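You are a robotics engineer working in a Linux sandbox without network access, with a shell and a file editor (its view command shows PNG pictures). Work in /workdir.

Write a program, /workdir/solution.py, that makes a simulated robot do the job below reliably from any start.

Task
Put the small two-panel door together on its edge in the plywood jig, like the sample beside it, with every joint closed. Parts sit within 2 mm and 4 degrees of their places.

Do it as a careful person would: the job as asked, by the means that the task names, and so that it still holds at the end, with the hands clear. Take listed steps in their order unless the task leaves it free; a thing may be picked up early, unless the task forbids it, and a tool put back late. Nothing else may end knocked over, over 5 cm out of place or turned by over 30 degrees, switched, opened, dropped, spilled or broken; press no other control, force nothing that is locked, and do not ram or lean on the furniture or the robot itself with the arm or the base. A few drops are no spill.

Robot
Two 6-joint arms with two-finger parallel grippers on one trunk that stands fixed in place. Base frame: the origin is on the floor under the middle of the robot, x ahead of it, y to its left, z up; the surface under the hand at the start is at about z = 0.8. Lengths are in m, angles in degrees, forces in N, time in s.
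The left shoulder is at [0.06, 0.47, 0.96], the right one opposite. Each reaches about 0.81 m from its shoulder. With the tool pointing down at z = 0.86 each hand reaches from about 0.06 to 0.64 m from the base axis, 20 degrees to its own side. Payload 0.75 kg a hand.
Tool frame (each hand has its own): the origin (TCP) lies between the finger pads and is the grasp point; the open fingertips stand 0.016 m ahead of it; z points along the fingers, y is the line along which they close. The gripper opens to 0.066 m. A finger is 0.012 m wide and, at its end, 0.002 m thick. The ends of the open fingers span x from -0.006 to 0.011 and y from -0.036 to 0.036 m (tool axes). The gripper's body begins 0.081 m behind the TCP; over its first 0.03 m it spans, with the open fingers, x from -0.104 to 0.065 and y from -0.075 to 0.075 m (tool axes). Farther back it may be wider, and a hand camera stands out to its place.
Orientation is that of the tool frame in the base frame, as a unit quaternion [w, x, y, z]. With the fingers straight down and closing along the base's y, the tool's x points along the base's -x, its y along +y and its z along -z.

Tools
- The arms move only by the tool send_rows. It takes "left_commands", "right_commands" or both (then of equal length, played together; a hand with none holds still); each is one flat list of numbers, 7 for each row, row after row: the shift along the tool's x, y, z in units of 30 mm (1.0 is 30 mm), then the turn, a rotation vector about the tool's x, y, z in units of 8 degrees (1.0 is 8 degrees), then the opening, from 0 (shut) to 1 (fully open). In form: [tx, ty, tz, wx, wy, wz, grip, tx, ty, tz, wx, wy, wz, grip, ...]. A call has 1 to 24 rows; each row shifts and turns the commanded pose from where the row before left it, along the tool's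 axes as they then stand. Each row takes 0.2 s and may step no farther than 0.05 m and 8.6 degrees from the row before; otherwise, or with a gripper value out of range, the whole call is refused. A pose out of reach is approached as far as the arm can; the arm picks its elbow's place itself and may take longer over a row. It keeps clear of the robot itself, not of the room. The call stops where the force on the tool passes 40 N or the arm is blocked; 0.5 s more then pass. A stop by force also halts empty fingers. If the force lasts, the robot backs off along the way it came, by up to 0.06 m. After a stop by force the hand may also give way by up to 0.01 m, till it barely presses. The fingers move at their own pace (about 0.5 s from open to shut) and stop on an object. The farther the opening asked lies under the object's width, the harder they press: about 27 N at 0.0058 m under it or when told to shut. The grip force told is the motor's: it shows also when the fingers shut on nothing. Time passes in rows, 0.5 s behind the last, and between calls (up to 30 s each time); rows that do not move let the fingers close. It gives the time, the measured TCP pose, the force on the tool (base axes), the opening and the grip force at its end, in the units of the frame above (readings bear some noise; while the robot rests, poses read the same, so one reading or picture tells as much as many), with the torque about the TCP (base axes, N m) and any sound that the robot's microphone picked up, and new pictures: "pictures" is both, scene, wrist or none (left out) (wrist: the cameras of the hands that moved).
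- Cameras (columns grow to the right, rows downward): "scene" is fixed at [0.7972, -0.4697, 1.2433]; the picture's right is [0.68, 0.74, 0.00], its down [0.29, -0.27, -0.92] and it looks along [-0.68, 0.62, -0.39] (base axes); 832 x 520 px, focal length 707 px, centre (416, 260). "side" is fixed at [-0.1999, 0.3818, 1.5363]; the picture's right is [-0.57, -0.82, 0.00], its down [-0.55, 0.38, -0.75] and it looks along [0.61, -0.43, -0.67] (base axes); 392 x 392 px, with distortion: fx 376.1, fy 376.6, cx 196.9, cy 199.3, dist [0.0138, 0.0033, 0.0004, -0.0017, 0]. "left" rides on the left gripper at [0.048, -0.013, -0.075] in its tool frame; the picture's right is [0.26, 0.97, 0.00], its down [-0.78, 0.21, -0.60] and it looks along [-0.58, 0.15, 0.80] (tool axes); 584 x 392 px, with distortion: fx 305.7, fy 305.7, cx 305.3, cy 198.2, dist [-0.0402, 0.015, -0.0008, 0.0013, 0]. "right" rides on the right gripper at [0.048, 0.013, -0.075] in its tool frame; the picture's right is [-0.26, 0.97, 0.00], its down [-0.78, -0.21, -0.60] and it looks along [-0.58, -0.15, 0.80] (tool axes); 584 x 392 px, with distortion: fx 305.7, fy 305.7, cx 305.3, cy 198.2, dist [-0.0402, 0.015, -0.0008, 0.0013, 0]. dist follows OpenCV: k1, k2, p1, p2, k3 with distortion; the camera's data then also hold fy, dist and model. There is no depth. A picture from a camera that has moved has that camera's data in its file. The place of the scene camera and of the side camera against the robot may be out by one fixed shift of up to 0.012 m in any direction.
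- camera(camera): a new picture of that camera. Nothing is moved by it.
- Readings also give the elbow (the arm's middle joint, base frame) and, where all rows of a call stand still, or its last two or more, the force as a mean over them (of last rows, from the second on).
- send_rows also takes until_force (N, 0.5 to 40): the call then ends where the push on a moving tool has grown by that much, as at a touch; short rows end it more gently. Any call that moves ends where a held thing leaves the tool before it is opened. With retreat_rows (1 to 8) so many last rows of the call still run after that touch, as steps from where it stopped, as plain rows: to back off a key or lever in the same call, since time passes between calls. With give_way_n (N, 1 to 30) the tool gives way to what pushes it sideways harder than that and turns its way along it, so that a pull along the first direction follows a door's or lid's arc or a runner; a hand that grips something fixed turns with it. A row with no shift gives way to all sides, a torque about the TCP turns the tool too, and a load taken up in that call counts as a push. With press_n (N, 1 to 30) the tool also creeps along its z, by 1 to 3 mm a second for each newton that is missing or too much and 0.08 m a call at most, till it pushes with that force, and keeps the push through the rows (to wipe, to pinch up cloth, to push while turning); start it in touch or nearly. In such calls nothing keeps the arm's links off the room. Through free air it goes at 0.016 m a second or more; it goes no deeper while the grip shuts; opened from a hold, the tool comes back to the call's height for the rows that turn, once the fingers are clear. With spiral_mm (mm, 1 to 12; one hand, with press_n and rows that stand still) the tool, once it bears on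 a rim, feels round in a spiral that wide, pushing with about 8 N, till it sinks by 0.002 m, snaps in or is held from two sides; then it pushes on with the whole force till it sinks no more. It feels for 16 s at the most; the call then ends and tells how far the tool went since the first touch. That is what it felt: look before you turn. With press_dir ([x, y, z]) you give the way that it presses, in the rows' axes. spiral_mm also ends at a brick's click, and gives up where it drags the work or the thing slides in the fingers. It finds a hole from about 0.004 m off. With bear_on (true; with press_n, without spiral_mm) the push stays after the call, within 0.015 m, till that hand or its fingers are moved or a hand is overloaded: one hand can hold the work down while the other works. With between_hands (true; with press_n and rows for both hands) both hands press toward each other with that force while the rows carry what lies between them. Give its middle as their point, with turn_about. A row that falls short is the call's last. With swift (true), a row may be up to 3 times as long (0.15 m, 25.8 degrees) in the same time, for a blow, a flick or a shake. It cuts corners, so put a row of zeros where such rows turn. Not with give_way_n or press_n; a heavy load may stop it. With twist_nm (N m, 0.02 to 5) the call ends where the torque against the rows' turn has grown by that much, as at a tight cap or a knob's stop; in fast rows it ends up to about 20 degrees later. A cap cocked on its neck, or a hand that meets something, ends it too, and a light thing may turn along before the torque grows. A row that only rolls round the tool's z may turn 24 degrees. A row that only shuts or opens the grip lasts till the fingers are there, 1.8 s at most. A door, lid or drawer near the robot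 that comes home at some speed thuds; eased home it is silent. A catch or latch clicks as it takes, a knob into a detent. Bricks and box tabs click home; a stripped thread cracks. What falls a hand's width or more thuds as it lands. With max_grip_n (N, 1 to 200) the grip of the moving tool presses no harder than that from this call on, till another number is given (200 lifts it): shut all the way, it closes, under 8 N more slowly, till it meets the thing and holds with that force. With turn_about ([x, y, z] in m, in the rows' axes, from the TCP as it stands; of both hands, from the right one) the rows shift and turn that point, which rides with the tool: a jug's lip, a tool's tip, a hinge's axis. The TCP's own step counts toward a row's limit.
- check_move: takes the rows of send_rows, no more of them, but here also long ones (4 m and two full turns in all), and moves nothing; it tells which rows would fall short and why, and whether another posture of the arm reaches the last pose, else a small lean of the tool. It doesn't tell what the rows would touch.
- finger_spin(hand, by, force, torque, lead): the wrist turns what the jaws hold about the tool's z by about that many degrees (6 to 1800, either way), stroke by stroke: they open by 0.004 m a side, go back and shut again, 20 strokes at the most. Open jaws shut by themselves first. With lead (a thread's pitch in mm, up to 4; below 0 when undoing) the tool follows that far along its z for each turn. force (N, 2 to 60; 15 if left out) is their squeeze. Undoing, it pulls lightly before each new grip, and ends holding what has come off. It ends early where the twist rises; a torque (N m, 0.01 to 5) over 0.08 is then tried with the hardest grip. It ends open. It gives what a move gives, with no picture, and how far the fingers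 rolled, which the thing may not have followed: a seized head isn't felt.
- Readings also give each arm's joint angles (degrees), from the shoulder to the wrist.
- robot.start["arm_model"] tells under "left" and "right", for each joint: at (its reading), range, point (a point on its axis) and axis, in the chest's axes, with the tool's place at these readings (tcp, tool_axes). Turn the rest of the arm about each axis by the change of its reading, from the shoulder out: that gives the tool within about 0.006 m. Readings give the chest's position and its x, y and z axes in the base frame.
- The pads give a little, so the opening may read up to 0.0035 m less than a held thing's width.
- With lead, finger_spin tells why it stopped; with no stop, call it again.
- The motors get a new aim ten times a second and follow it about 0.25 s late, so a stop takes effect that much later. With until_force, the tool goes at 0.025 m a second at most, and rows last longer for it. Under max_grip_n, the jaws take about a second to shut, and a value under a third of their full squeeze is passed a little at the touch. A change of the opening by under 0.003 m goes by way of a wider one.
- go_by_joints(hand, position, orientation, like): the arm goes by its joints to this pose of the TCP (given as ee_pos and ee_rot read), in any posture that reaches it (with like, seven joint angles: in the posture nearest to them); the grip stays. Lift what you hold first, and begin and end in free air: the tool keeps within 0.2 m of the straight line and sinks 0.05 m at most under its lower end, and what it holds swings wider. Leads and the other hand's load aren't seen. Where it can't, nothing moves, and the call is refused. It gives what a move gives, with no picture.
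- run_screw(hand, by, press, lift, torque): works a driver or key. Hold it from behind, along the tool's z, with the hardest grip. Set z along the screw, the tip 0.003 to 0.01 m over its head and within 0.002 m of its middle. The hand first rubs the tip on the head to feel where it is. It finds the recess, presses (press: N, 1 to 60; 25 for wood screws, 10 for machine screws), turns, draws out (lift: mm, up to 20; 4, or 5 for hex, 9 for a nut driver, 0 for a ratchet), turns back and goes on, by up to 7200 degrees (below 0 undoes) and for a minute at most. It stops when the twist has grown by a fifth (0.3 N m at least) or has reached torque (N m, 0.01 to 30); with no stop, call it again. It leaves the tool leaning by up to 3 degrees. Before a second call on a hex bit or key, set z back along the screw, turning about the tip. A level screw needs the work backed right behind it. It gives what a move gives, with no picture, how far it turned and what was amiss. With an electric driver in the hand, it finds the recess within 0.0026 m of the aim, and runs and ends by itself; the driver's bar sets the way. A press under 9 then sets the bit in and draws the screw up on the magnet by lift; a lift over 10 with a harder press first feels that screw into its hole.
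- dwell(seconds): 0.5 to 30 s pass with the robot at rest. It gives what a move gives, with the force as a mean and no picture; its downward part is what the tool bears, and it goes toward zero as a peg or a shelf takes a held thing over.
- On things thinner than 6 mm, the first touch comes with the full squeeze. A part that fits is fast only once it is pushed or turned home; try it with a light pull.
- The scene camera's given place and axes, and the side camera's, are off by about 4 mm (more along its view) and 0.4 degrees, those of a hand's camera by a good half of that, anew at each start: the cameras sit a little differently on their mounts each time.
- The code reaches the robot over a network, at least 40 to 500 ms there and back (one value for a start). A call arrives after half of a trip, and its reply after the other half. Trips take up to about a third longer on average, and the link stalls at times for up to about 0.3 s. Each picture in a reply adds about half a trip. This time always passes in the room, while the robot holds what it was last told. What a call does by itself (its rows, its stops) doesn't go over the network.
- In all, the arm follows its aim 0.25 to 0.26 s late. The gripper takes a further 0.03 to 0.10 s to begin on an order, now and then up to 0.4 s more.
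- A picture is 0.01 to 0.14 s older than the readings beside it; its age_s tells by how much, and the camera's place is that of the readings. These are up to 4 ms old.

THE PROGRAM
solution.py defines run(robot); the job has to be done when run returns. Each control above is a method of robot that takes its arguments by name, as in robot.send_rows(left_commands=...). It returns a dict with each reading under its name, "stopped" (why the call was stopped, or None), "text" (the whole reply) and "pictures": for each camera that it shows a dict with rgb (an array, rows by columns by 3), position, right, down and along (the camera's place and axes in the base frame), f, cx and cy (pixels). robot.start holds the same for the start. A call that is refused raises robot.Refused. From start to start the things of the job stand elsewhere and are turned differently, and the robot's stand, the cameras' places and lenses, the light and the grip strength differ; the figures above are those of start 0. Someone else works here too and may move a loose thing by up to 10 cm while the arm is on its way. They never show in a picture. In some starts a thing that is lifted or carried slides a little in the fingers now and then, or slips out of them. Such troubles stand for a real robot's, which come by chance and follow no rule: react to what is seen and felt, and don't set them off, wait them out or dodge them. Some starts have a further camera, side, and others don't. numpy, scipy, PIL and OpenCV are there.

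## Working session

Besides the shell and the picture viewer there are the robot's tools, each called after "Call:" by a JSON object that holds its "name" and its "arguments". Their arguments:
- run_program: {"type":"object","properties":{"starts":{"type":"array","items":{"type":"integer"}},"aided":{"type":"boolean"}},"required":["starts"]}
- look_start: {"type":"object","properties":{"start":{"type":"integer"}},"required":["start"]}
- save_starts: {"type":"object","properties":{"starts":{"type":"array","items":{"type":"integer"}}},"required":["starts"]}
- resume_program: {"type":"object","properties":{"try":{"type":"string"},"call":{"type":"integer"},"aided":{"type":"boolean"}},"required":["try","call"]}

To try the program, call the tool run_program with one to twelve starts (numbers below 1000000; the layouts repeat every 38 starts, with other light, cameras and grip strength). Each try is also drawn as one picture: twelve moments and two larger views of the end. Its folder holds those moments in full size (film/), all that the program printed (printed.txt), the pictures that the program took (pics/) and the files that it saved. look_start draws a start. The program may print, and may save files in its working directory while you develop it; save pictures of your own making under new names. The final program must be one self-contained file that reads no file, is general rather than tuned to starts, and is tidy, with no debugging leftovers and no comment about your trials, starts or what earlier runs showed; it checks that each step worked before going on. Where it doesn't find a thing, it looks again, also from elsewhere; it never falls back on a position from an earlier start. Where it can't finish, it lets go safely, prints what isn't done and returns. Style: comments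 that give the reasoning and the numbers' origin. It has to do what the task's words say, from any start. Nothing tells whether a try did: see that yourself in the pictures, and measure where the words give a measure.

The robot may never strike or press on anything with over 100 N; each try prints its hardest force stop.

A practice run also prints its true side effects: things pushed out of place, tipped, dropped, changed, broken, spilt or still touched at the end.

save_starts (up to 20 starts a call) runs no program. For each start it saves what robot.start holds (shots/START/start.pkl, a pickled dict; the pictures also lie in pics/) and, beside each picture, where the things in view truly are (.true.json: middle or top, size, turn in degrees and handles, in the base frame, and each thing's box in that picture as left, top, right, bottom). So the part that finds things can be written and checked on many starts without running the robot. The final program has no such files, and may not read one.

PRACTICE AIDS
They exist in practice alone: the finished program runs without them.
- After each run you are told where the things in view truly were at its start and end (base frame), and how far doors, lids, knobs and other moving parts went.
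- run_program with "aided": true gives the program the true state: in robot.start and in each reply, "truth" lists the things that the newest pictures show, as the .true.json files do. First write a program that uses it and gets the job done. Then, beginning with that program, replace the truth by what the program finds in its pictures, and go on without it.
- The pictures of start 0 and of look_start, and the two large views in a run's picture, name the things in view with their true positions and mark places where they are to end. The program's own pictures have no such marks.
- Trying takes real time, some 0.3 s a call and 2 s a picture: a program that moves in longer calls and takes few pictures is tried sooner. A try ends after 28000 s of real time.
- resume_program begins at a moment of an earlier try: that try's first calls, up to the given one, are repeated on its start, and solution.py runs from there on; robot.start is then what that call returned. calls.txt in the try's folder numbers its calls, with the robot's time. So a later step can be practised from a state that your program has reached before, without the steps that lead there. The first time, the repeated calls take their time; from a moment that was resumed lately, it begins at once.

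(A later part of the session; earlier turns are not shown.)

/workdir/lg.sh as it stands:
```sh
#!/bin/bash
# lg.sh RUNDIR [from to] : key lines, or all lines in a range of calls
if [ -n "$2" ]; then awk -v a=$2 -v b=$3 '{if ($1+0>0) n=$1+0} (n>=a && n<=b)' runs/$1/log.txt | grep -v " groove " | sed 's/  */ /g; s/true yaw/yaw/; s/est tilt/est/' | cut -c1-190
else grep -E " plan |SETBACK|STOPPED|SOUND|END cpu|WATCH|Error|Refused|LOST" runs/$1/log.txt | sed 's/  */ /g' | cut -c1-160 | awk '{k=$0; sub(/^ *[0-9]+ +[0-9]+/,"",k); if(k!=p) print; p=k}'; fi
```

Call:
{"name": "run_program", "arguments": {"starts": [38,39,40,41,42,43,44,45,46,47,48,49], "aided": true}}

```text
start 38: the program ran to its end; ended at 542 s after 198 calls; force stops 0; side effects: none; picture: runs/019_start38/film.png
truly, at the start (base frame, m): door stile middle [0.381, 0.051, 0.817], turned -97.0 degrees; end rail middle [0.516, 0.12, 0.809], turned -13.0 degrees; end rail middle [0.314, -0.11, 0.809], turned 86.0 degrees; cross rail middle [0.471, -0.096, 0.869], turned -145.0 degrees; raised panel middle [0.332, 0.32, 0.861], turned -90.0 degrees; raised panel middle [0.388, 0.32, 0.861], turned -90.0 degrees; door stile middle [0.297, 0.103, 0.817], turned -88.0 degrees; sample door middle [0.495, 0.37, 0.897], turned -90.0 degrees
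truly, at the end (base frame, m): door stile middle [0.45, 0.07, 0.829], turned 90.0 degrees; end rail middle [0.45, -0.043, 0.897], turned 89.0 degrees; end rail middle [0.451, 0.182, 0.897], turned -90.0 degrees; cross rail middle [0.45, 0.07, 0.897], turned -90.0 degrees; raised panel middle [0.45, 0.126, 0.896], turned -90.0 degrees; raised panel middle [0.45, 0.013, 0.896], turned 90.0 degrees; door stile middle [0.45, 0.07, 0.964], turned -90.0 degrees; sample door middle [0.495, 0.37, 0.897], turned -90.0 degrees; new maple spindle middle [0.42, -0.755, 0.851], turned -90.0 degrees
The door is together.

start 39: the program ran to its end; ended at 619 s after 200 calls; force stops 0; side effects: none; picture: runs/019_start39/film.png
truly, at the start (base frame, m): door stile middle [0.383, -0.073, 0.817], turned -90.0 degrees; end rail middle [0.379, -0.434, 0.809], turned -51.0 degrees; end rail middle [0.471, -0.253, 0.809], turned 106.0 degrees; cross rail middle [0.379, -0.437, 0.827], turned -166.0 degrees; raised panel middle [0.332, 0.17, 0.861], turned -90.0 degrees; raised panel middle [0.388, 0.17, 0.861], turned -90.0 degrees; door stile middle [0.313, -0.05, 0.817], turned -93.0 degrees; sample door middle [0.495, 0.22, 0.897], turned -90.0 degrees
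truly, at the end (base frame, m): door stile middle [0.45, -0.081, 0.829], turned -90.0 degrees; end rail middle [0.451, 0.032, 0.897], turned -90.0 degrees; end rail middle [0.45, -0.193, 0.897], turned 90.0 degrees; cross rail middle [0.45, -0.081, 0.897], turned -90.0 degrees; raised panel middle [0.45, -0.137, 0.896], turned -90.0 degrees; raised panel middle [0.451, -0.025, 0.896], turned -90.0 degrees; door stile middle [0.45, -0.081, 0.964], turned -90.0 degrees; sample door middle [0.495, 0.22, 0.897], turned -90.0 degrees
Setback: the right arm was stopped (stopped in row 17 (right hand): the held thing left the tool; the commanded pose is now the measured one).
Setback: the right arm was stopped (stopped in row 7 (right hand): the held thing left the tool; the commanded pose is now the measured one).
The door is together.

start 40: the program ran to its end; ended at 628 s after 220 calls; force stops 0; side effects: none; picture: runs/019_start40/film.png
truly, at the start (base frame, m): door stile middle [0.334, -0.155, 0.817], turned -100.0 degrees; end rail middle [0.337, -0.506, 0.809], turned 84.0 degrees; end rail middle [0.434, -0.157, 0.837], turned 94.0 degrees; cross rail middle [0.351, -0.44, 0.809], turned 94.0 degrees; raised panel middle [0.282, 0.12, 0.861], turned -90.0 degrees; raised panel middle [0.338, 0.12, 0.861], turned -90.0 degrees; door stile middle [0.236, -0.174, 0.817], turned -91.0 degrees; sample door middle [0.445, 0.17, 0.897], turned -90.0 degrees
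truly, at the end (base frame, m): door stile middle [0.4, -0.13, 0.829], turned 90.0 degrees; end rail middle [0.4, -0.243, 0.897], turned 90.0 degrees; end rail middle [0.401, -0.017, 0.897], turned -90.0 degrees; cross rail middle [0.4, -0.13, 0.897], turned 90.0 degrees; raised panel middle [0.4, -0.186, 0.896], turned -90.0 degrees; raised panel middle [0.4, -0.074, 0.896], turned -90.0 degrees; door stile middle [0.4, -0.13, 0.964], turned 90.0 degrees; dyed maple slat middle [0.559, -0.645, 0.828], turned -90.0 degrees
The door is together.

start 41: the program ran to its end; ended at 589 s after 199 calls; force stops 0; side effects: none; picture: runs/019_start41/film.png
truly, at the start (base frame, m): door stile middle [0.321, -0.102, 0.817], turned -93.0 degrees; end rail middle [0.482, -0.307, 0.819], turned -163.0 degrees; end rail middle [0.242, -0.402, 0.809], turned 60.0 degrees; cross rail middle [0.424, -0.387, 0.809], turned 79.0 degrees; raised panel middle [0.282, 0.17, 0.861], turned -90.0 degrees; raised panel middle [0.338, 0.17, 0.861], turned -90.0 degrees; door stile middle [0.27, -0.042, 0.817], turned -95.0 degrees; sample door middle [0.445, 0.22, 0.897], turned -90.0 degrees; dyed maple slat middle [0.56, -0.595, 0.828], turned -89.0 degrees; paper-wrapped board middle [0.702, 0.012, 0.815], turned -90.0 degrees; small pigeonhole drawer middle [0.75, 0.04, 0.857], turned -178.0 degrees
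truly, at the end (base frame, m): door stile middle [0.4, -0.08, 0.829], turned 90.0 degrees; end rail middle [0.401, 0.033, 0.897], turned -90.0 degrees; end rail middle [0.4, -0.193, 0.897], turned 90.0 degrees; cross rail middle [0.4, -0.08, 0.897], turned 90.0 degrees; raised panel middle [0.4, -0.136, 0.896], turned -90.0 degrees; raised panel middle [0.401, -0.024, 0.896], turned 90.0 degrees; door stile middle [0.4, -0.08, 0.964], turned -90.0 degrees; sample door middle [0.445, 0.22, 0.897], turned -90.0 degrees; dyed maple slat middle [0.56, -0.595, 0.828], turned -89.0 degrees
Setback: the right arm was stopped (stopped in row 8 (right hand): the held thing left the tool; the commanded pose is now the measured one).
The door is together.

start 42: the program ran to its end; ended at 484 s after 172 calls; force stops 0; side effects: none; picture: runs/019_start42/film.png
truly, at the start (base frame, m): door stile middle [0.316, -0.062, 0.817], turned 86.0 degrees; end rail middle [0.501, -0.333, 0.835], turned 90.0 degrees; end rail middle [0.358, -0.256, 0.809], turned -83.0 degrees; cross rail middle [0.251, -0.332, 0.809], turned 0.0 degrees; raised panel middle [0.282, 0.17, 0.861], turned -90.0 degrees; raised panel middle [0.338, 0.17, 0.861], turned -90.0 degrees; door stile middle [0.248, -0.091, 0.817], turned -83.0 degrees; sample door middle [0.445, 0.22, 0.897], turned -90.0 degrees; small pigeonhole drawer middle [0.74, -0.202, 0.857], turned -1.0 degrees; paper-wrapped board middle [0.702, 0.012, 0.815], turned -90.0 degrees; small framed panel middle [0.78, -0.075, 0.892], turned -94.0 degrees
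truly, at the end (base frame, m): door stile middle [0.4, -0.079, 0.829], turned 90.0 degrees; end rail middle [0.401, -0.192, 0.897], turned 90.0 degrees; end rail middle [0.401, 0.033, 0.897], turned -90.0 degrees; cross rail middle [0.401, -0.079, 0.897], turned -90.0 degrees; raised panel middle [0.401, -0.023, 0.896], turned -90.0 degrees; raised panel middle [0.401, -0.135, 0.896], turned -90.0 degrees; door stile middle [0.4, -0.079, 0.964], turned -90.0 degrees; sample door middle [0.445, 0.22, 0.897], turned -90.0 degrees; dyed maple slat middle [0.559, -0.595, 0.828], turned -90.0 degrees
The door is together.

start 43: the program ran to its end; ended at 727 s after 277 calls; force stops 0; side effects: none; picture: runs/019_start43/film.png
truly, at the start (base frame, m): door stile middle [0.317, 0.05, 0.818], turned -90.0 degrees; end rail middle [0.311, 0.059, 0.858], turned 91.0 degrees; end rail middle [0.322, -0.329, 0.809], turned 28.0 degrees; cross rail middle [0.414, -0.285, 0.809], turned 77.0 degrees; raised panel middle [0.282, 0.27, 0.861], turned -90.0 degrees; raised panel middle [0.338, 0.27, 0.861], turned -90.0 degrees; door stile middle [0.248, -0.056, 0.817], turned -93.0 degrees; sample door middle [0.445, 0.32, 0.897], turned -90.0 degrees; small pigeonhole drawer middle [0.74, -0.101, 0.857], turned -1.0 degrees
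truly, at the end (base frame, m): door stile middle [0.4, 0.02, 0.829], turned 90.0 degrees; end rail middle [0.401, 0.132, 0.897], turned -90.0 degrees; end rail middle [0.4, -0.093, 0.897], turned 90.0 degrees; cross rail middle [0.401, 0.02, 0.897], turned 90.0 degrees; raised panel middle [0.401, 0.076, 0.896], turned 90.0 degrees; raised panel middle [0.4, -0.036, 0.896], turned 90.0 degrees; door stile middle [0.4, 0.02, 0.964], turned -90.0 degrees; sample door middle [0.445, 0.32, 0.897], turned -90.0 degrees; dyed maple slat middle [0.56, -0.495, 0.828], turned -89.0 degrees; new maple spindle middle [0.37, -0.805, 0.851], turned -90.0 degrees
Setback: the panel does not go in.
The door is together.

start 44: the program ran to its end; ended at 538 s after 189 calls; force stops 0; side effects: none; picture: runs/019_start44/film.png
truly, at the start (base frame, m): door stile middle [0.324, -0.098, 0.817], turned -89.0 degrees; end rail middle [0.453, -0.169, 0.809], turned 1.0 degrees; end rail middle [0.348, -0.381, 0.809], turned 8.0 degrees; cross rail middle [0.447, -0.319, 0.809], turned -81.0 degrees; raised panel middle [0.282, 0.22, 0.861], turned -90.0 degrees; raised panel middle [0.338, 0.22, 0.861], turned -90.0 degrees; door stile middle [0.239, 0.01, 0.817], turned -88.0 degrees; sample door middle [0.445, 0.27, 0.897], turned -90.0 degrees
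truly, at the end (base frame, m): door stile middle [0.4, -0.03, 0.829], turned -90.0 degrees; end rail middle [0.401, 0.082, 0.897], turned -90.0 degrees; end rail middle [0.4, -0.143, 0.897], turned 90.0 degrees; cross rail middle [0.401, -0.03, 0.897], turned -90.0 degrees; raised panel middle [0.401, 0.026, 0.896], turned -90.0 degrees; raised panel middle [0.401, -0.086, 0.896], turned -90.0 degrees; door stile middle [0.401, -0.03, 0.964], turned -90.0 degrees; sample door middle [0.445, 0.27, 0.897], turned -90.0 degrees; dyed maple slat middle [0.559, -0.545, 0.828], turned -90.0 degrees
Not done; not in place: bottom stile.

start 45: the program ran to its end; ended at 594 s after 220 calls; force stops 0; side effects: none; picture: runs/019_start45/film.png
truly, at the start (base frame, m): door stile middle [0.311, -0.053, 0.817], turned -94.0 degrees; end rail middle [0.39, -0.357, 0.809], turned -65.0 degrees; end rail middle [0.438, -0.218, 0.825], turned -116.0 degrees; cross rail middle [0.303, -0.318, 0.809], turned 95.0 degrees; raised panel middle [0.282, 0.22, 0.861], turned -90.0 degrees; raised panel middle [0.338, 0.22, 0.861], turned -90.0 degrees; door stile middle [0.254, -0.01, 0.817], turned -87.0 degrees; sample door middle [0.445, 0.27, 0.897], turned -90.0 degrees
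truly, at the end (base frame, m): door stile middle [0.4, -0.03, 0.829], turned -90.0 degrees; end rail middle [0.4, -0.142, 0.897], turned 90.0 degrees; end rail middle [0.4, 0.083, 0.897], turned -90.0 degrees; cross rail middle [0.4, -0.029, 0.897], turned -90.0 degrees; raised panel middle [0.4, 0.027, 0.896], turned 90.0 degrees; raised panel middle [0.4, -0.085, 0.896], turned -90.0 degrees; door stile middle [0.4, -0.029, 0.964], turned -90.0 degrees; sample door middle [0.445, 0.27, 0.897], turned -90.0 degrees; dyed maple slat middle [0.56, -0.545, 0.828], turned -89.0 degrees
Setback: the right arm was stopped (stopped in row 9 (right hand): the held thing left the tool; the commanded pose is now the measured one).
Not done; not in place: bottom stile.

start 46: the program ran to its end; ended at 732 s after 228 calls; force stops 0; side effects: none; picture: runs/019_start46/film.png
truly, at the start (base frame, m): door stile middle [0.384, -0.072, 0.817], turned -91.0 degrees; end rail middle [0.4, -0.248, 0.821], turned -101.0 degrees; end rail middle [0.474, -0.257, 0.809], turned -87.0 degrees; cross rail middle [0.354, -0.395, 0.809], turned -87.0 degrees; raised panel middle [0.332, 0.17, 0.861], turned -90.0 degrees; raised panel middle [0.388, 0.17, 0.861], turned -90.0 degrees; door stile middle [0.296, -0.078, 0.817], turned -83.0 degrees; sample door middle [0.495, 0.22, 0.897], turned -90.0 degrees
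truly, at the end (base frame, m): door stile middle [0.45, -0.08, 0.829], turned 90.0 degrees; end rail middle [0.451, 0.032, 0.897], turned -90.0 degrees; end rail middle [0.451, -0.193, 0.897], turned 90.0 degrees; cross rail middle [0.451, -0.081, 0.897], turned -90.0 degrees; raised panel middle [0.451, -0.137, 0.896], turned -90.0 degrees; raised panel middle [0.451, -0.025, 0.896], turned -90.0 degrees; door stile middle [0.451, -0.08, 0.964], turned 90.0 degrees; sample door middle [0.495, 0.22, 0.897], turned -90.0 degrees
Setback: the right arm was stopped (stopped in row 8 (right hand): the held thing left the tool; the commanded pose is now the measured one).
Setback: the rail is not where it was.
Setback: the left arm was stopped (out of reach).
The door is together.

start 47: the program ran to its end; ended at 501 s after 191 calls; force stops 0; side effects: none; picture: runs/019_start47/film.png
truly, at the start (base frame, m): door stile middle [0.334, -0.065, 0.817], turned -89.0 degrees; end rail middle [0.471, -0.285, 0.809], turned 9.0 degrees; end rail middle [0.316, -0.352, 0.809], turned -106.0 degrees; cross rail middle [0.389, -0.21, 0.827], turned 83.0 degrees; raised panel middle [0.282, 0.22, 0.861], turned -90.0 degrees; raised panel middle [0.338, 0.22, 0.861], turned -90.0 degrees; door stile middle [0.243, -0.075, 0.817], turned -92.0 degrees; sample door middle [0.445, 0.27, 0.897], turned -90.0 degrees; paper-wrapped board middle [0.702, 0.062, 0.815], turned -90.0 degrees; dyed maple slat middle [0.559, -0.545, 0.828], turned -90.0 degrees; small pigeonhole drawer middle [0.74, -0.152, 0.857], turned -1.0 degrees; small pigeonhole drawer middle [0.75, 0.09, 0.857], turned -178.0 degrees
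truly, at the end (base frame, m): door stile middle [0.4, -0.03, 0.829], turned -90.0 degrees; end rail middle [0.4, -0.143, 0.897], turned 90.0 degrees; end rail middle [0.4, 0.082, 0.897], turned -90.0 degrees; cross rail middle [0.4, -0.03, 0.897], turned -90.0 degrees; raised panel middle [0.4, 0.026, 0.896], turned -90.0 degrees; raised panel middle [0.4, -0.085, 0.896], turned -90.0 degrees; door stile middle [0.4, -0.03, 0.964], turned 90.0 degrees; sample door middle [0.445, 0.27, 0.897], turned -90.0 degrees; dyed maple slat middle [0.559, -0.545, 0.828], turned -90.0 degrees
The door is together.

start 48: the program did not end by itself; ended at 1289 s after 363 calls; force stops 0; side effects: none; picture: runs/019_start48/film.png
truly, at the start (base frame, m): door stile middle [0.325, -0.046, 0.817], turned -86.0 degrees; end rail middle [0.427, -0.168, 0.821], turned 90.0 degrees; end rail middle [0.469, -0.158, 0.809], turned 1.0 degrees; cross rail middle [0.312, -0.336, 0.809], turned 0.0 degrees; raised panel middle [0.282, 0.27, 0.861], turned -90.0 degrees; raised panel middle [0.338, 0.27, 0.861], turned -90.0 degrees; door stile middle [0.242, -0.069, 0.817], turned -89.0 degrees; sample door middle [0.445, 0.32, 0.897], turned -90.0 degrees
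truly, at the end (base frame, m): door stile middle [0.4, 0.02, 0.829], turned 90.0 degrees; end rail middle [0.4, -0.093, 0.897], turned 90.0 degrees; end rail middle [0.401, 0.133, 0.897], turned -90.0 degrees; cross rail middle [0.4, 0.02, 0.897], turned -91.0 degrees; raised panel middle [0.4, 0.076, 0.896], turned -90.0 degrees; raised panel middle [0.4, -0.037, 0.896], turned 90.0 degrees; door stile middle [0.4, 0.02, 0.964], turned 90.0 degrees; sample door middle [0.445, 0.32, 0.897], turned -90.0 degrees; paper-wrapped board middle [0.702, 0.112, 0.815], turned -90.0 degrees; small pigeonhole drawer middle [0.75, 0.14, 0.857], turned -178.0 degrees; small framed panel middle [0.78, 0.025, 0.892], turned -94.0 degrees; dyed maple slat middle [0.559, -0.495, 0.828], turned -90.0 degrees; new maple spindle middle [0.37, -0.805, 0.851], turned -90.0 degrees
Setback: no cross rail is to be found.
Setback: no cross rail is to be found.
Setback: no cross rail is to be found.
Setback: no cross rail is to be found.
Setback: no cross rail is to be found.
Setback: no cross rail is to be found.

start 49: the program did not end by itself; ended at 1096 s after 418 calls; force stops 0; side effects: door rail2 is still touched; door panel2 is still touched; picture: runs/019_start49/film.png
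truly, at the start (base frame, m): door stile middle [0.432, 0.056, 0.817], turned 86.0 degrees; end rail middle [0.563, 0.051, 0.809], turned -4.0 degrees; end rail middle [0.396, -0.285, 0.809], turned -60.0 degrees; cross rail middle [0.327, -0.114, 0.817], turned 37.0 degrees; raised panel middle [0.382, 0.32, 0.861], turned -90.0 degrees; raised panel middle [0.438, 0.32, 0.861], turned -90.0 degrees; door stile middle [0.347, 0.11, 0.817], turned -98.0 degrees; sample door middle [0.545, 0.37, 0.897], turned -90.0 degrees
truly, at the end (base frame, m): door stile middle [0.5, 0.069, 0.83], turned 90.0 degrees; end rail middle [0.5, 0.183, 0.897], turned -90.0 degrees; end rail middle [0.499, -0.044, 0.897], turned 90.0 degrees; cross rail middle [0.499, 0.071, 0.897], turned 90.0 degrees; raised panel middle [0.499, 0.127, 0.897], turned -90.0 degrees; raised panel middle [0.499, 0.015, 0.917], turned 90.0 degrees; door stile middle [0.347, 0.11, 0.817], turned -98.0 degrees; small pigeonhole drawer middle [0.84, -0.051, 0.857], turned -1.0 degrees; paper-wrapped board middle [0.802, 0.162, 0.815], turned -90.0 degrees; sample door middle [0.545, 0.37, 0.897], turned -90.0 degrees; small framed panel middle [0.88, 0.075, 0.892], turned -94.0 degrees; small pigeonhole drawer middle [0.85, 0.19, 0.857], turned -178.0 degrees
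Setback: the panel does not go in.
Setback: the panel does not go in.
Setback: the panel does not go in.
```

```bash
cd /workdir; for s in 39 41 45 46; do echo == $s; ./lg.sh 019_start$s | cut -c1-130; done
```

```text
== 39
 15 61 plan bottom stile stile#34 0.61 right [] 
 22 87 STOPPED stopped in row 17 (right hand): the held thing left the tool; the commanded pose is now the measured one t: 86.7 | 
 22 87 SETBACK the right arm was stopped (stopped in row 17 (right hand): the held thing left the tool; the commanded pose is now 
 37 150 plan bottom stile stile#34 0.58 right [] 
 52 191 plan cross rail rail#36 0.80 right [] 
 69 236 plan left rail rail#37 1.39 right [] 
 86 283 plan right rail rail#35 2.32 right [] 
102 322 plan right panel panel#39 1.25 right [] 
128 392 plan left panel panel#38 2.85 left [] 
152 460 track rail#37 0.40/0.66/0.66 LOST col 0.94 at [112.81 -0.47 97.09] rv [ 1.23 179.94 0.41] ERR [0.81 0.53 0.09] true yaw -9
155 466 plan top stile stile#33 0.20 right [] 
163 493 STOPPED stopped in row 7 (right hand): the held thing left the tool; the commanded pose is now the measured one t: 493.3 |
163 493 SETBACK the right arm was stopped (stopped in row 7 (right hand): the held thing left the tool; the commanded pose is now 
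178 551 plan top stile stile#33 0.27 right [] 
200 619 END cpu 45.55 
== 41
 16 57 plan bottom stile stile#33 0.46 right [] 
 34 102 plan right rail rail#37 1.27 right [] 
 56 169 plan cross rail rail#36 1.48 right [] 
 64 194 STOPPED stopped in row 8 (right hand): the held thing left the tool; the commanded pose is now the measured one t: 194.1 |
 64 194 SETBACK the right arm was stopped (stopped in row 8 (right hand): the held thing left the tool; the commanded pose is now 
 79 249 plan cross rail rail#36 1.52 right [] 
 96 298 plan left rail rail#35 7.65 right [] 
118 361 plan right panel panel#39 1.16 right [] 
148 448 plan left panel panel#38 1.89 left [] 
175 519 plan top stile stile#34 0.14 right [] 
199 589 END cpu 44.53 
== 45
 17 62 plan bottom stile stile#33 0.62 right [] 
 53 143 plan cross rail rail#36 1.24 right [] 
 74 199 plan right rail rail#37 2.20 right [] 
 93 250 plan cross rail rail#35 2.74 right [] 
 99 268 STOPPED stopped in row 9 (right hand): the held thing left the tool; the commanded pose is now the measured one t: 267.6 |
 99 268 SETBACK the right arm was stopped (stopped in row 9 (right hand): the held thing left the tool; the commanded pose is now 
113 322 plan cross rail rail#35 3.78 right [] 
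129 362 plan left panel panel#39 1.00 left [] 
157 431 plan right panel panel#38 3.33 right [] 
165 455 track panel#38 0.00 LOST col 0.90 at [249.73 63.69 109.9 ] rv [ 0.13 0.28 -0.41] ERR [ 0.73 0.69 -0.1 ] true yaw -90.0 til
184 496 plan top stile stile#34 0.27 right [] 
220 594 END cpu 48.83 
== 46
 15 61 plan bottom stile stile#34 0.55 right [] 
 34 114 plan cross rail rail#36 1.30 right [] 
 41 138 STOPPED stopped in row 8 (right hand): the held thing left the tool; the commanded pose is now the measured one t: 138.5 |
 41 138 SETBACK the right arm was stopped (stopped in row 8 (right hand): the held thing left the tool; the commanded pose is now 
 56 199 plan left rail rail#35 1.41 right [] 
 72 245 plan right rail rail#37 11.75 right [] 
 79 270 track rail#37 0.63/0.58/0.58 LOST col 0.97 at [ -4.82 129.89 137.9 ] rv [ 70.85 -117.06 -63.81] ERR [-0.82 0.89 0.9 ] true
 86 298 track rail#37 0.48/0.64/0.63 LOST col 1.00 at [176.1 176.15 167.09] rv [48.26 45.35 36.14] ERR [0.1 0.15 1.09] true yaw 14
 86 298 SETBACK the rail is not where it was 
 89 307 SETBACK the left arm was stopped (out of reach) 
113 397 plan right rail rail#37 1.80 right [] 
119 416 track rail#37 0.58/0.62/0.61 LOST col 0.98 at [-83.19 81.24 52.14] rv [66.58 74.09 74.72] ERR [-0.19 1.24 0.14] true yaw -
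131 447 plan cross rail rail#36 6.46 right [] 
140 478 track stile#34 0.00/0.00/0.00 LOST col 1.00 at [-0.42 -0.96 30.26] rv [-1.09 -0.42 0.13] ERR [-0.42 -0.96 1.26] true yaw 9
150 502 plan right panel panel#39 1.43 right [] 
177 582 plan left panel panel#38 2.78 left [] 
205 657 plan top stile stile#33 0.20 right [] 
215 690 track rail#35 0.00/0.00/0.00 LOST col 1.00 at [112.66 -1.27 96.48] rv [ -0.38 -179.73 -2. ] ERR [ 0.66 -0.27 -0.52] true y
219 698 track rail#35 0.00/0.00/0.00 LOST col 1.00 at [112.65 -1.28 96.48] rv [ -0.38 -179.73 -2. ] ERR [ 0.65 -0.28 -0.52] true y
219 698 track rail#36 0.61/0.60/0.69 LOST col 1.00 at [-0.74 -1.33 97.23] rv [ 0.65 179.65 1.1 ] ERR [ 0.26 -0.33 0.23] true yaw -
228 732 END cpu 53.08 
```

```bash
cd /workdir; for s in 43 49 48; do echo == $s; ./lg.sh 019_start$s | cut -c1-150; done; for s in 44 45; do ./lg.sh 019_start$s 185 230 | tail -18; done
```

```text
== 43
 15 52 plan bottom stile stile#34 4.58 left [rail#35] 
 28 91 plan bottom stile stile#34 0.57 left [] 
 46 133 plan right rail rail#37 1.28 right [] 
 53 157 track rail#37 0.63/0.63/0.64 LOST col 1.00 at [-351.75 77.77 55.65] rv [-80.66 48.67 -48.15] ERR [-1.75 -0.23 0.65] true yaw 27.0 tilt 90 est 
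 67 193 plan cross rail rail#36 1.40 right [] 
 83 233 plan left rail rail#35 3.73 right [] 
112 301 plan left panel panel#39 0.44 left [] 
175 448 SETBACK the panel does not go in 
229 602 plan right panel panel#38 2.01 left [] 
253 662 plan top stile stile#33 0.21 left [] 
277 727 track stile#34 0.67/0.56/0.61 LOST col 1.00 at [-0.16 -0.18 29.79] rv [ 0.12 -1.44 179.98] ERR [-0.16 -0.18 0.79] true yaw 90.0 tilt 0 est til
277 727 END cpu 56.74 
== 49
 14 57 plan bottom stile stile#34 0.73 left [] 
 31 95 plan cross rail rail#35 0.90 right [] 
 46 145 track stile#34 0.00/0.00/0.00 LOST col 1.00 at [ 0.01 -0.05 29.34] rv [ 0.18 0.05 -0.09] ERR [ 0.01 -0.05 0.34] true yaw 90.0 tilt 0 est tilt 
 58 169 plan right rail rail#37 2.06 right [] 
 75 212 plan left rail rail#36 15.80 left [] 
 97 274 plan left panel panel#39 1.10 left [] 
120 331 plan right panel panel#38 4.94 left [] 
158 434 track rail#36 0.00/0.00/0.00 LOST col 1.00 at [111.84 -1.06 96.85] rv [ -0.31 -179.7 0.14] ERR [-0.16 -1.06 -0.15] true yaw -90.0 tilt 180 est
177 477 track rail#36 0.00/0.00/0.00 LOST col 1.00 at [111.96 -0.84 96.77] rv [ -1.09 -179.44 0.58] ERR [-0.04 -0.84 -0.23] true yaw -90.0 tilt 180 es
195 522 track rail#36 0.00/0.00/0.00 LOST col 1.00 at [112.58 -0.15 96.69] rv [ -0.72 -179.93 -0.41] ERR [-0.42 -0.15 -0.31] true yaw -90.0 tilt 179 e
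196 529 SETBACK the panel does not go in 
307 826 plan right panel panel#38 4.49 left [] 
346 931 track rail#35 0.66/0.66/0.68 LOST col 1.00 at [-0.88 -1.68 96.81] rv [ 1.74 2.21 179. ] ERR [-0.88 -1.68 -0.19] true yaw 89.0 tilt 180 est til
366 977 track rail#35 0.65/0.67/0.67 LOST col 1.00 at [-0.89 -1.7 96.92] rv [ 2.69 2.74 179.36] ERR [-0.89 -1.7 -0.08] true yaw 89.0 tilt 180 est tilt
395 1041 SETBACK the panel does not go in 
WATCHDOG
== 48
 15 60 plan bottom stile stile#34 0.65 right [] 
 45 136 plan cross rail rail#35 0.96 right [] 
 54 169 track rail#35 0.67/0.70/0.70 LOST col 1.00 at [-188.25 97.54 156.82] rv [ 46.67 -67.48 -143.86] ERR [-0.25 0.54 0.82] true yaw -62.0 tilt 59 e
 64 193 plan cross rail rail#37 1.21 right [] 
 80 237 plan left rail rail#36 4.48 right [] 
110 320 plan left panel panel#39 0.46 left [] 
134 382 plan right panel panel#38 2.26 left [] 
166 472 plan top stile stile#33 0.27 right [] 
176 506 track rail#37 0.00/0.00/0.00 LOST col 1.00 at [ 1.27 -0.7 97.81] rv [ -1.84 -179.4 -0.55] ERR [ 1.27 -0.7 0.81] true yaw -91.0 tilt 180 est ti
204 582 track rail#37 0.00/0.40/0.37 LOST col 0.62 at [ 0.03 0.59 98.12] rv [ -1.87 -179.54 1.38] ERR [0.03 0.59 1.12] true yaw -91.0 tilt 180 est til
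216 638 SETBACK no cross rail is to be found 
233 713 track stile#34 0.58/0.59/0.60 LOST col 0.99 at [ 0.42 -0.03 29.79] rv [-2.27 0.21 -0.26] ERR [ 0.42 -0.03 0.79] true yaw 90.0 tilt 0 est tilt 
245 768 SETBACK no cross rail is to be found 
263 840 track stile#34 0.56/0.59/0.58 LOST col 1.00 at [ 0.42 -0.02 29.81] rv [-2.27 0.2 -0.25] ERR [ 0.42 -0.02 0.81] true yaw 90.0 tilt 0 est tilt 2
275 893 SETBACK no cross rail is to be found 
291 964 track panel#38 0.53/0.54/0.55 LOST col 0.87 at [-57.68 0.01 95.97] rv [ 0.8 -0.2 -179.74] ERR [-0.68 0.01 -0.03] true yaw 90.0 tilt 0 est tilt
291 964 track panel#39 0.53/0.53/0.53 LOST col 0.96 at [54.53 -0.37 95.61] rv [-0.06 0.14 -0.07] ERR [-1.47 -0.37 -0.39] true yaw -90.0 tilt 0 est til
291 964 track stile#34 0.53/0.52/0.55 LOST col 0.99 at [ 0.4 -0.02 29.81] rv [-2.27 0.2 -0.25] ERR [ 0.4 -0.02 0.81] true yaw 90.0 tilt 0 est tilt 2.3
303 1014 SETBACK no cross rail is to be found 
318 1083 track stile#34 0.56/0.57/0.55 LOST col 0.99 at [ 0.4 -0.01 29.82] rv [-2.27 0.2 -0.25] ERR [ 0.4 -0.01 0.82] true yaw 90.0 tilt 0 est tilt 2.
330 1138 SETBACK no cross rail is to be found 
349 1221 track panel#38 0.54/0.54/0.50 LOST col 0.92 at [-57.06 -0.02 96.35] rv [ 0.97 0.5 -179.81] ERR [-0.06 -0.02 0.35] true yaw 90.0 tilt 0 est ti
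349 1221 track stile#34 0.52/0.51/0.55 LOST col 1.00 at [ 0.4 0. 29.83] rv [-2.28 0.19 -0.25] ERR [0.4 0. 0.83] true yaw 90.0 tilt 0 est tilt 2.3
362 1276 SETBACK no cross rail is to be found 
WATCHDOG
189 538 track panel#38 0.86/0.91/0.91 col 1.00 at [-57.07 -0.57 97.67] rv [0.22 0.08 0.4 ] ERR [-1.07 0.43 1.67] yaw -90.0 tilt 0 est 0.2
189 538 track panel#39 0.72/0.78/0.82 col 1.00 at [56.32 0.37 98.98] rv [-0.87 0.16 -0.51] ERR [0.32 1.37 2.98] yaw -90.0 tilt 0 est 0.9
189 538 track stile#33 0.95 col 0.95 at [ 0.03 -0.5 164.69] rv [-179.92 -0.02 0.06] ERR [0.03 0.5 0.69] yaw -90.0 tilt 180 est 179.9
189 538 track stile#34 0.70/0.72/0.86 col 1.00 at [ 0.52 0.16 33.24] rv [ 0.19 2. 179.94] ERR [0.52 0.16 4.24] yaw -90.0 tilt 0 est 1.3
189 538 track rail#35 0.91 col 1.00 at [112. -0.66 96.16] rv [ 0.66 179.57 0.13] ERR [-0. 0.34 -0.84] yaw -90.0 tilt 180 est 179.6
189 538 track rail#36 0.96 col 0.89 at [-112.97 -0.39 97.59] rv [-179.68 0.65 -1.4 ] ERR [ 0.03 -0.39 0.59] yaw 90.0 tilt 0 est 179.1
189 538 track rail#37 0.71/0.73/0.72 col 0.93 at [-0.49 -0.74 97.11] rv [ -0.34 -0.47 179.99] ERR [-0.49 0.26 0.11] yaw -90.0 tilt 180 est 0.4
189 538 stock [panel#38 panel#39 stile#33 stile#34 rail#35 rail#36 rail#37] [] [bottom stile right rail cross rail left rail left panel right panel top stile] 
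 panel#38 PANEL [0. 0.] at [-57.13 -0.59 97.67] rv [0.22 0.1 0.39] ERR [-1.13 0.41 1.67] yaw -90.0 tilt 0 est 0.2
 panel#39 PANEL [0. 0.] at [56.28 0.35 98.99] rv [-0.88 0.16 -0.5 ] ERR [0.28 1.35 2.99] yaw -90.0 tilt 0 est 0.9
 stile#33 STILE [ 0. -8.] at [ 0.01 -0.54 164.71] rv [-179.91 -0.02 0.07] ERR [0.01 0.46 0.71] yaw -90.0 tilt 180 est 179.9
 stile#34 STILE [8. 0.] at [ 0.5 0.14 33.26] rv [ 0.19 1.97 179.94] ERR [0.5 0.14 4.26] yaw -90.0 tilt 0 est 1.3
 rail#35 END_RAIL [ 8. -2.56] at [111.99 -0.67 96.17] rv [ 0.66 179.57 0.13] ERR [-0.01 0.33 -0.83] yaw -90.0 tilt 180 est 179.6
 rail#36 END_RAIL [ 8. -3.41] at [-112.98 -0.39 97.59] rv [-179.68 0.65 -1.4 ] ERR [ 0.02 -0.39 0.59] yaw 90.0 tilt 0 est 179.1
 rail#37 CROSS_RAIL [8. 6.] at [-0.49 -0.74 97.11] rv [ -0.34 -0.47 179.99] ERR [-0.49 0.26 0.11] yaw -90.0 tilt 180 est 0.4
189 538 END cpu 38.19 
212 563 track stile#34 0.92 col 0.98 at [ 1.11 -0.47 164.66] rv [-179.89 0.08 -0.03] ERR [ 0.11 -0.47 0.66] yaw -90.0 tilt 180 est 179.9
212 563 placed top stile stile#34 True at [ 1.11 -0.47 164.66] rv [-179.89 0.08 -0.03] ERR [ 0.11 -0.47 0.66] yaw -90.0 tilt 180 est 179.9
220 594 track panel#38 0.97 col 1.00 at [-54.84 -0.4 95.36] rv [ 0.33 -0.36 0.13] ERR [ 0.16 -0.4 -0.64] yaw -90.0 tilt 0 est 0.5
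220 594 track panel#39 0.77 col 1.00 at [55.92 -0.03 96.5 ] rv [ -0.42 -0.92 -179.49] ERR [-1.08 -0.03 0.5 ] yaw 90.0 tilt 0 est 0.6
220 594 track stile#33 0.81/0.83/0.89 col 0.98 at [ 1.27 -0.43 31.15] rv [-4.12 0.62 0.03] ERR [ 1.27 -0.43 2.15] yaw -90.0 tilt 0 est 4.2
220 594 track stile#34 0.91 col 0.99 at [ 0.97 -0.36 164.74] rv [-179.89 0.09 -0.02] ERR [-0.03 -0.36 0.74] yaw -90.0 tilt 180 est 179.9
220 594 track rail#36 0.72/0.79/0.84 col 0.79 at [113.53 -0.09 95.73] rv [ 0.95 0.89 -179.12] ERR [ 0.53 -0.09 -1.27] yaw -90.0 tilt 0 est 0.8
220 594 track rail#37 0.70/0.71/0.71 col 0.89 at [-112.26 0. 97.72] rv [179.91 0.9 -0.11] ERR [-0.26 0. 0.72] yaw 90.0 tilt 0 est 179.9
220 594 track rail#35 0.98 col 0.83 at [ 0.17 -0.24 97.69] rv [0.08 0.34 0.11] ERR [-0.83 -0.24 0.69] yaw -90.0 tilt 180 est 0.3
220 594 stock [panel#38 panel#39 stile#33 stile#34 rail#36 rail#37 rail#35] [] [bottom stile left rail right rail cross rail left panel right panel top stile] 
 panel#38 PANEL [0. 0.] at [-54.83 -0.4 95.36] rv [ 0.33 -0.36 0.15] ERR [ 0.17 -0.4 -0.64] yaw -90.0 tilt 0 est 0.5
 panel#39 PANEL [0. 0.] at [55.93 -0.05 96.5 ] rv [ -0.42 -0.93 -179.48] ERR [-1.07 -0.05 0.5 ] yaw 90.0 tilt 0 est 0.7
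 stile#33 STILE [8. 0.] at [ 1.29 -0.43 31.13] rv [-4.09 0.57 0.03] ERR [ 1.29 -0.43 2.13] yaw -90.0 tilt 0 est 4.1
 stile#34 STILE [ 0. -8.] at [ 0.98 -0.37 164.73] rv [-179.89 0.09 -0.03] ERR [-0.02 -0.37 0.73] yaw -90.0 tilt 180 est 179.9
 rail#36 END_RAIL [ 8. -8.] at [113.54 -0.1 95.72] rv [ 0.95 0.9 -179.11] ERR [ 0.54 -0.1 -1.28] yaw -90.0 tilt 0 est 0.8
 rail#37 END_RAIL [ 8. -8.] at [-112.26 -0. 97.72] rv [179.91 0.9 -0.11] ERR [-0.26 -0. 0.72] yaw 90.0 tilt 0 est 179.9
 rail#35 CROSS_RAIL [8. 0.] at [ 0.17 -0.24 97.69] rv [0.08 0.34 0.11] ERR [-0.83 -0.24 0.69] yaw -90.0 tilt 180 est 0.3
220 594 END cpu 48.83 
```

```bash
cd /workdir; ls; wc -l src/*.py dev/*.py; cat build.py; cat solution.py; cat lg.sh; cat ed.py
```

```text
__pycache__
build.py
crop.py
dev
ed.py
lg.sh
mont.py
pics
runs
shots
solution.py
src
src_bak_0300
start0
v
   241 src/p1_geometry.py
    90 src/p2_body.py
   347 src/p3_belief.py
   193 src/p4_arm.py
   179 src/p5_cell.py
   109 src/p6_survey.py
   170 src/p7_detect.py
   150 src/p8_grasp.py
   291 src/p9_hands.py
   345 src/pa_job.py
    13 dev/a1.py
   102 dev/ba.py
    43 dev/base0.py
    26 dev/col.py
    60 dev/dev.py
    23 dev/dump.py
    78 dev/exp.py
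    15 dev/g.py
    30 dev/kin0.py
    14 dev/km.py
    45 dev/km2.py
  2115 dev/lib.py
    39 dev/mock.py
    28 dev/pe.py
    12 dev/pe2.py
    27 dev/rp.py
    23 dev/shapes0.py
    20 dev/stub.py
    15 dev/sv.py
    32 dev/t1.py
    22 dev/t10.py
    25 dev/t2.py
    21 dev/t3.py
    29 dev/t4.py
    18 dev/t5.py
     9 dev/t6.py
    35 dev/t7.py
    11 dev/t8.py
    21 dev/t9.py
   118 dev/vis0.py
    70 dev/wrap.py
  5254 total
"""build.py [parts...] -> concatenates src parts into dev/lib.py"""
import glob
src=''.join(open(f).read() for f in sorted(glob.glob('/workdir/src/p*.py')))
open('/workdir/dev/lib.py','w').write(src)
import sys; sys.path.insert(0,'/workdir/dev')
import wrap
def run(robot): wrap.run(robot,1700)
#!/bin/bash
# lg.sh RUNDIR [from to] : key lines, or all lines in a range of calls
if [ -n "$2" ]; then awk -v a=$2 -v b=$3 '{if ($1+0>0) n=$1+0} (n>=a && n<=b)' runs/$1/log.txt | grep -v " groove " | sed 's/  */ /g; s/true yaw/yaw/; s/est tilt/est/' | cut -c1-190
else grep -E " plan |SETBACK|STOPPED|SOUND|END cpu|WATCH|Error|Refused|LOST" runs/$1/log.txt | sed 's/  */ /g' | cut -c1-160 | awk '{k=$0; sub(/^ *[0-9]+ +[0-9]+/,"",k); if(k!=p) print; p=k}'; fi
def sub(f,*pairs):
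    f='/workdir/src/'+[n for n in __import__('os').listdir('/workdir/src') if n.startswith(f)][0]; s=open(f).read()
    for a,b in zip(pairs[::2],pairs[1::2]):
        if isinstance(a,tuple):
            assert s.count(a[0])==1,(a[0],s.count(a[0])); i=s.index(a[0]); j=s.index(a[1],i) if a[1] else len(s); s=s[:i]+b+s[j:]
        else:
            assert s.count(a)==1,(a,s.count(a)); s=s.replace(a,b)
    open(f,'w').write(s)
```

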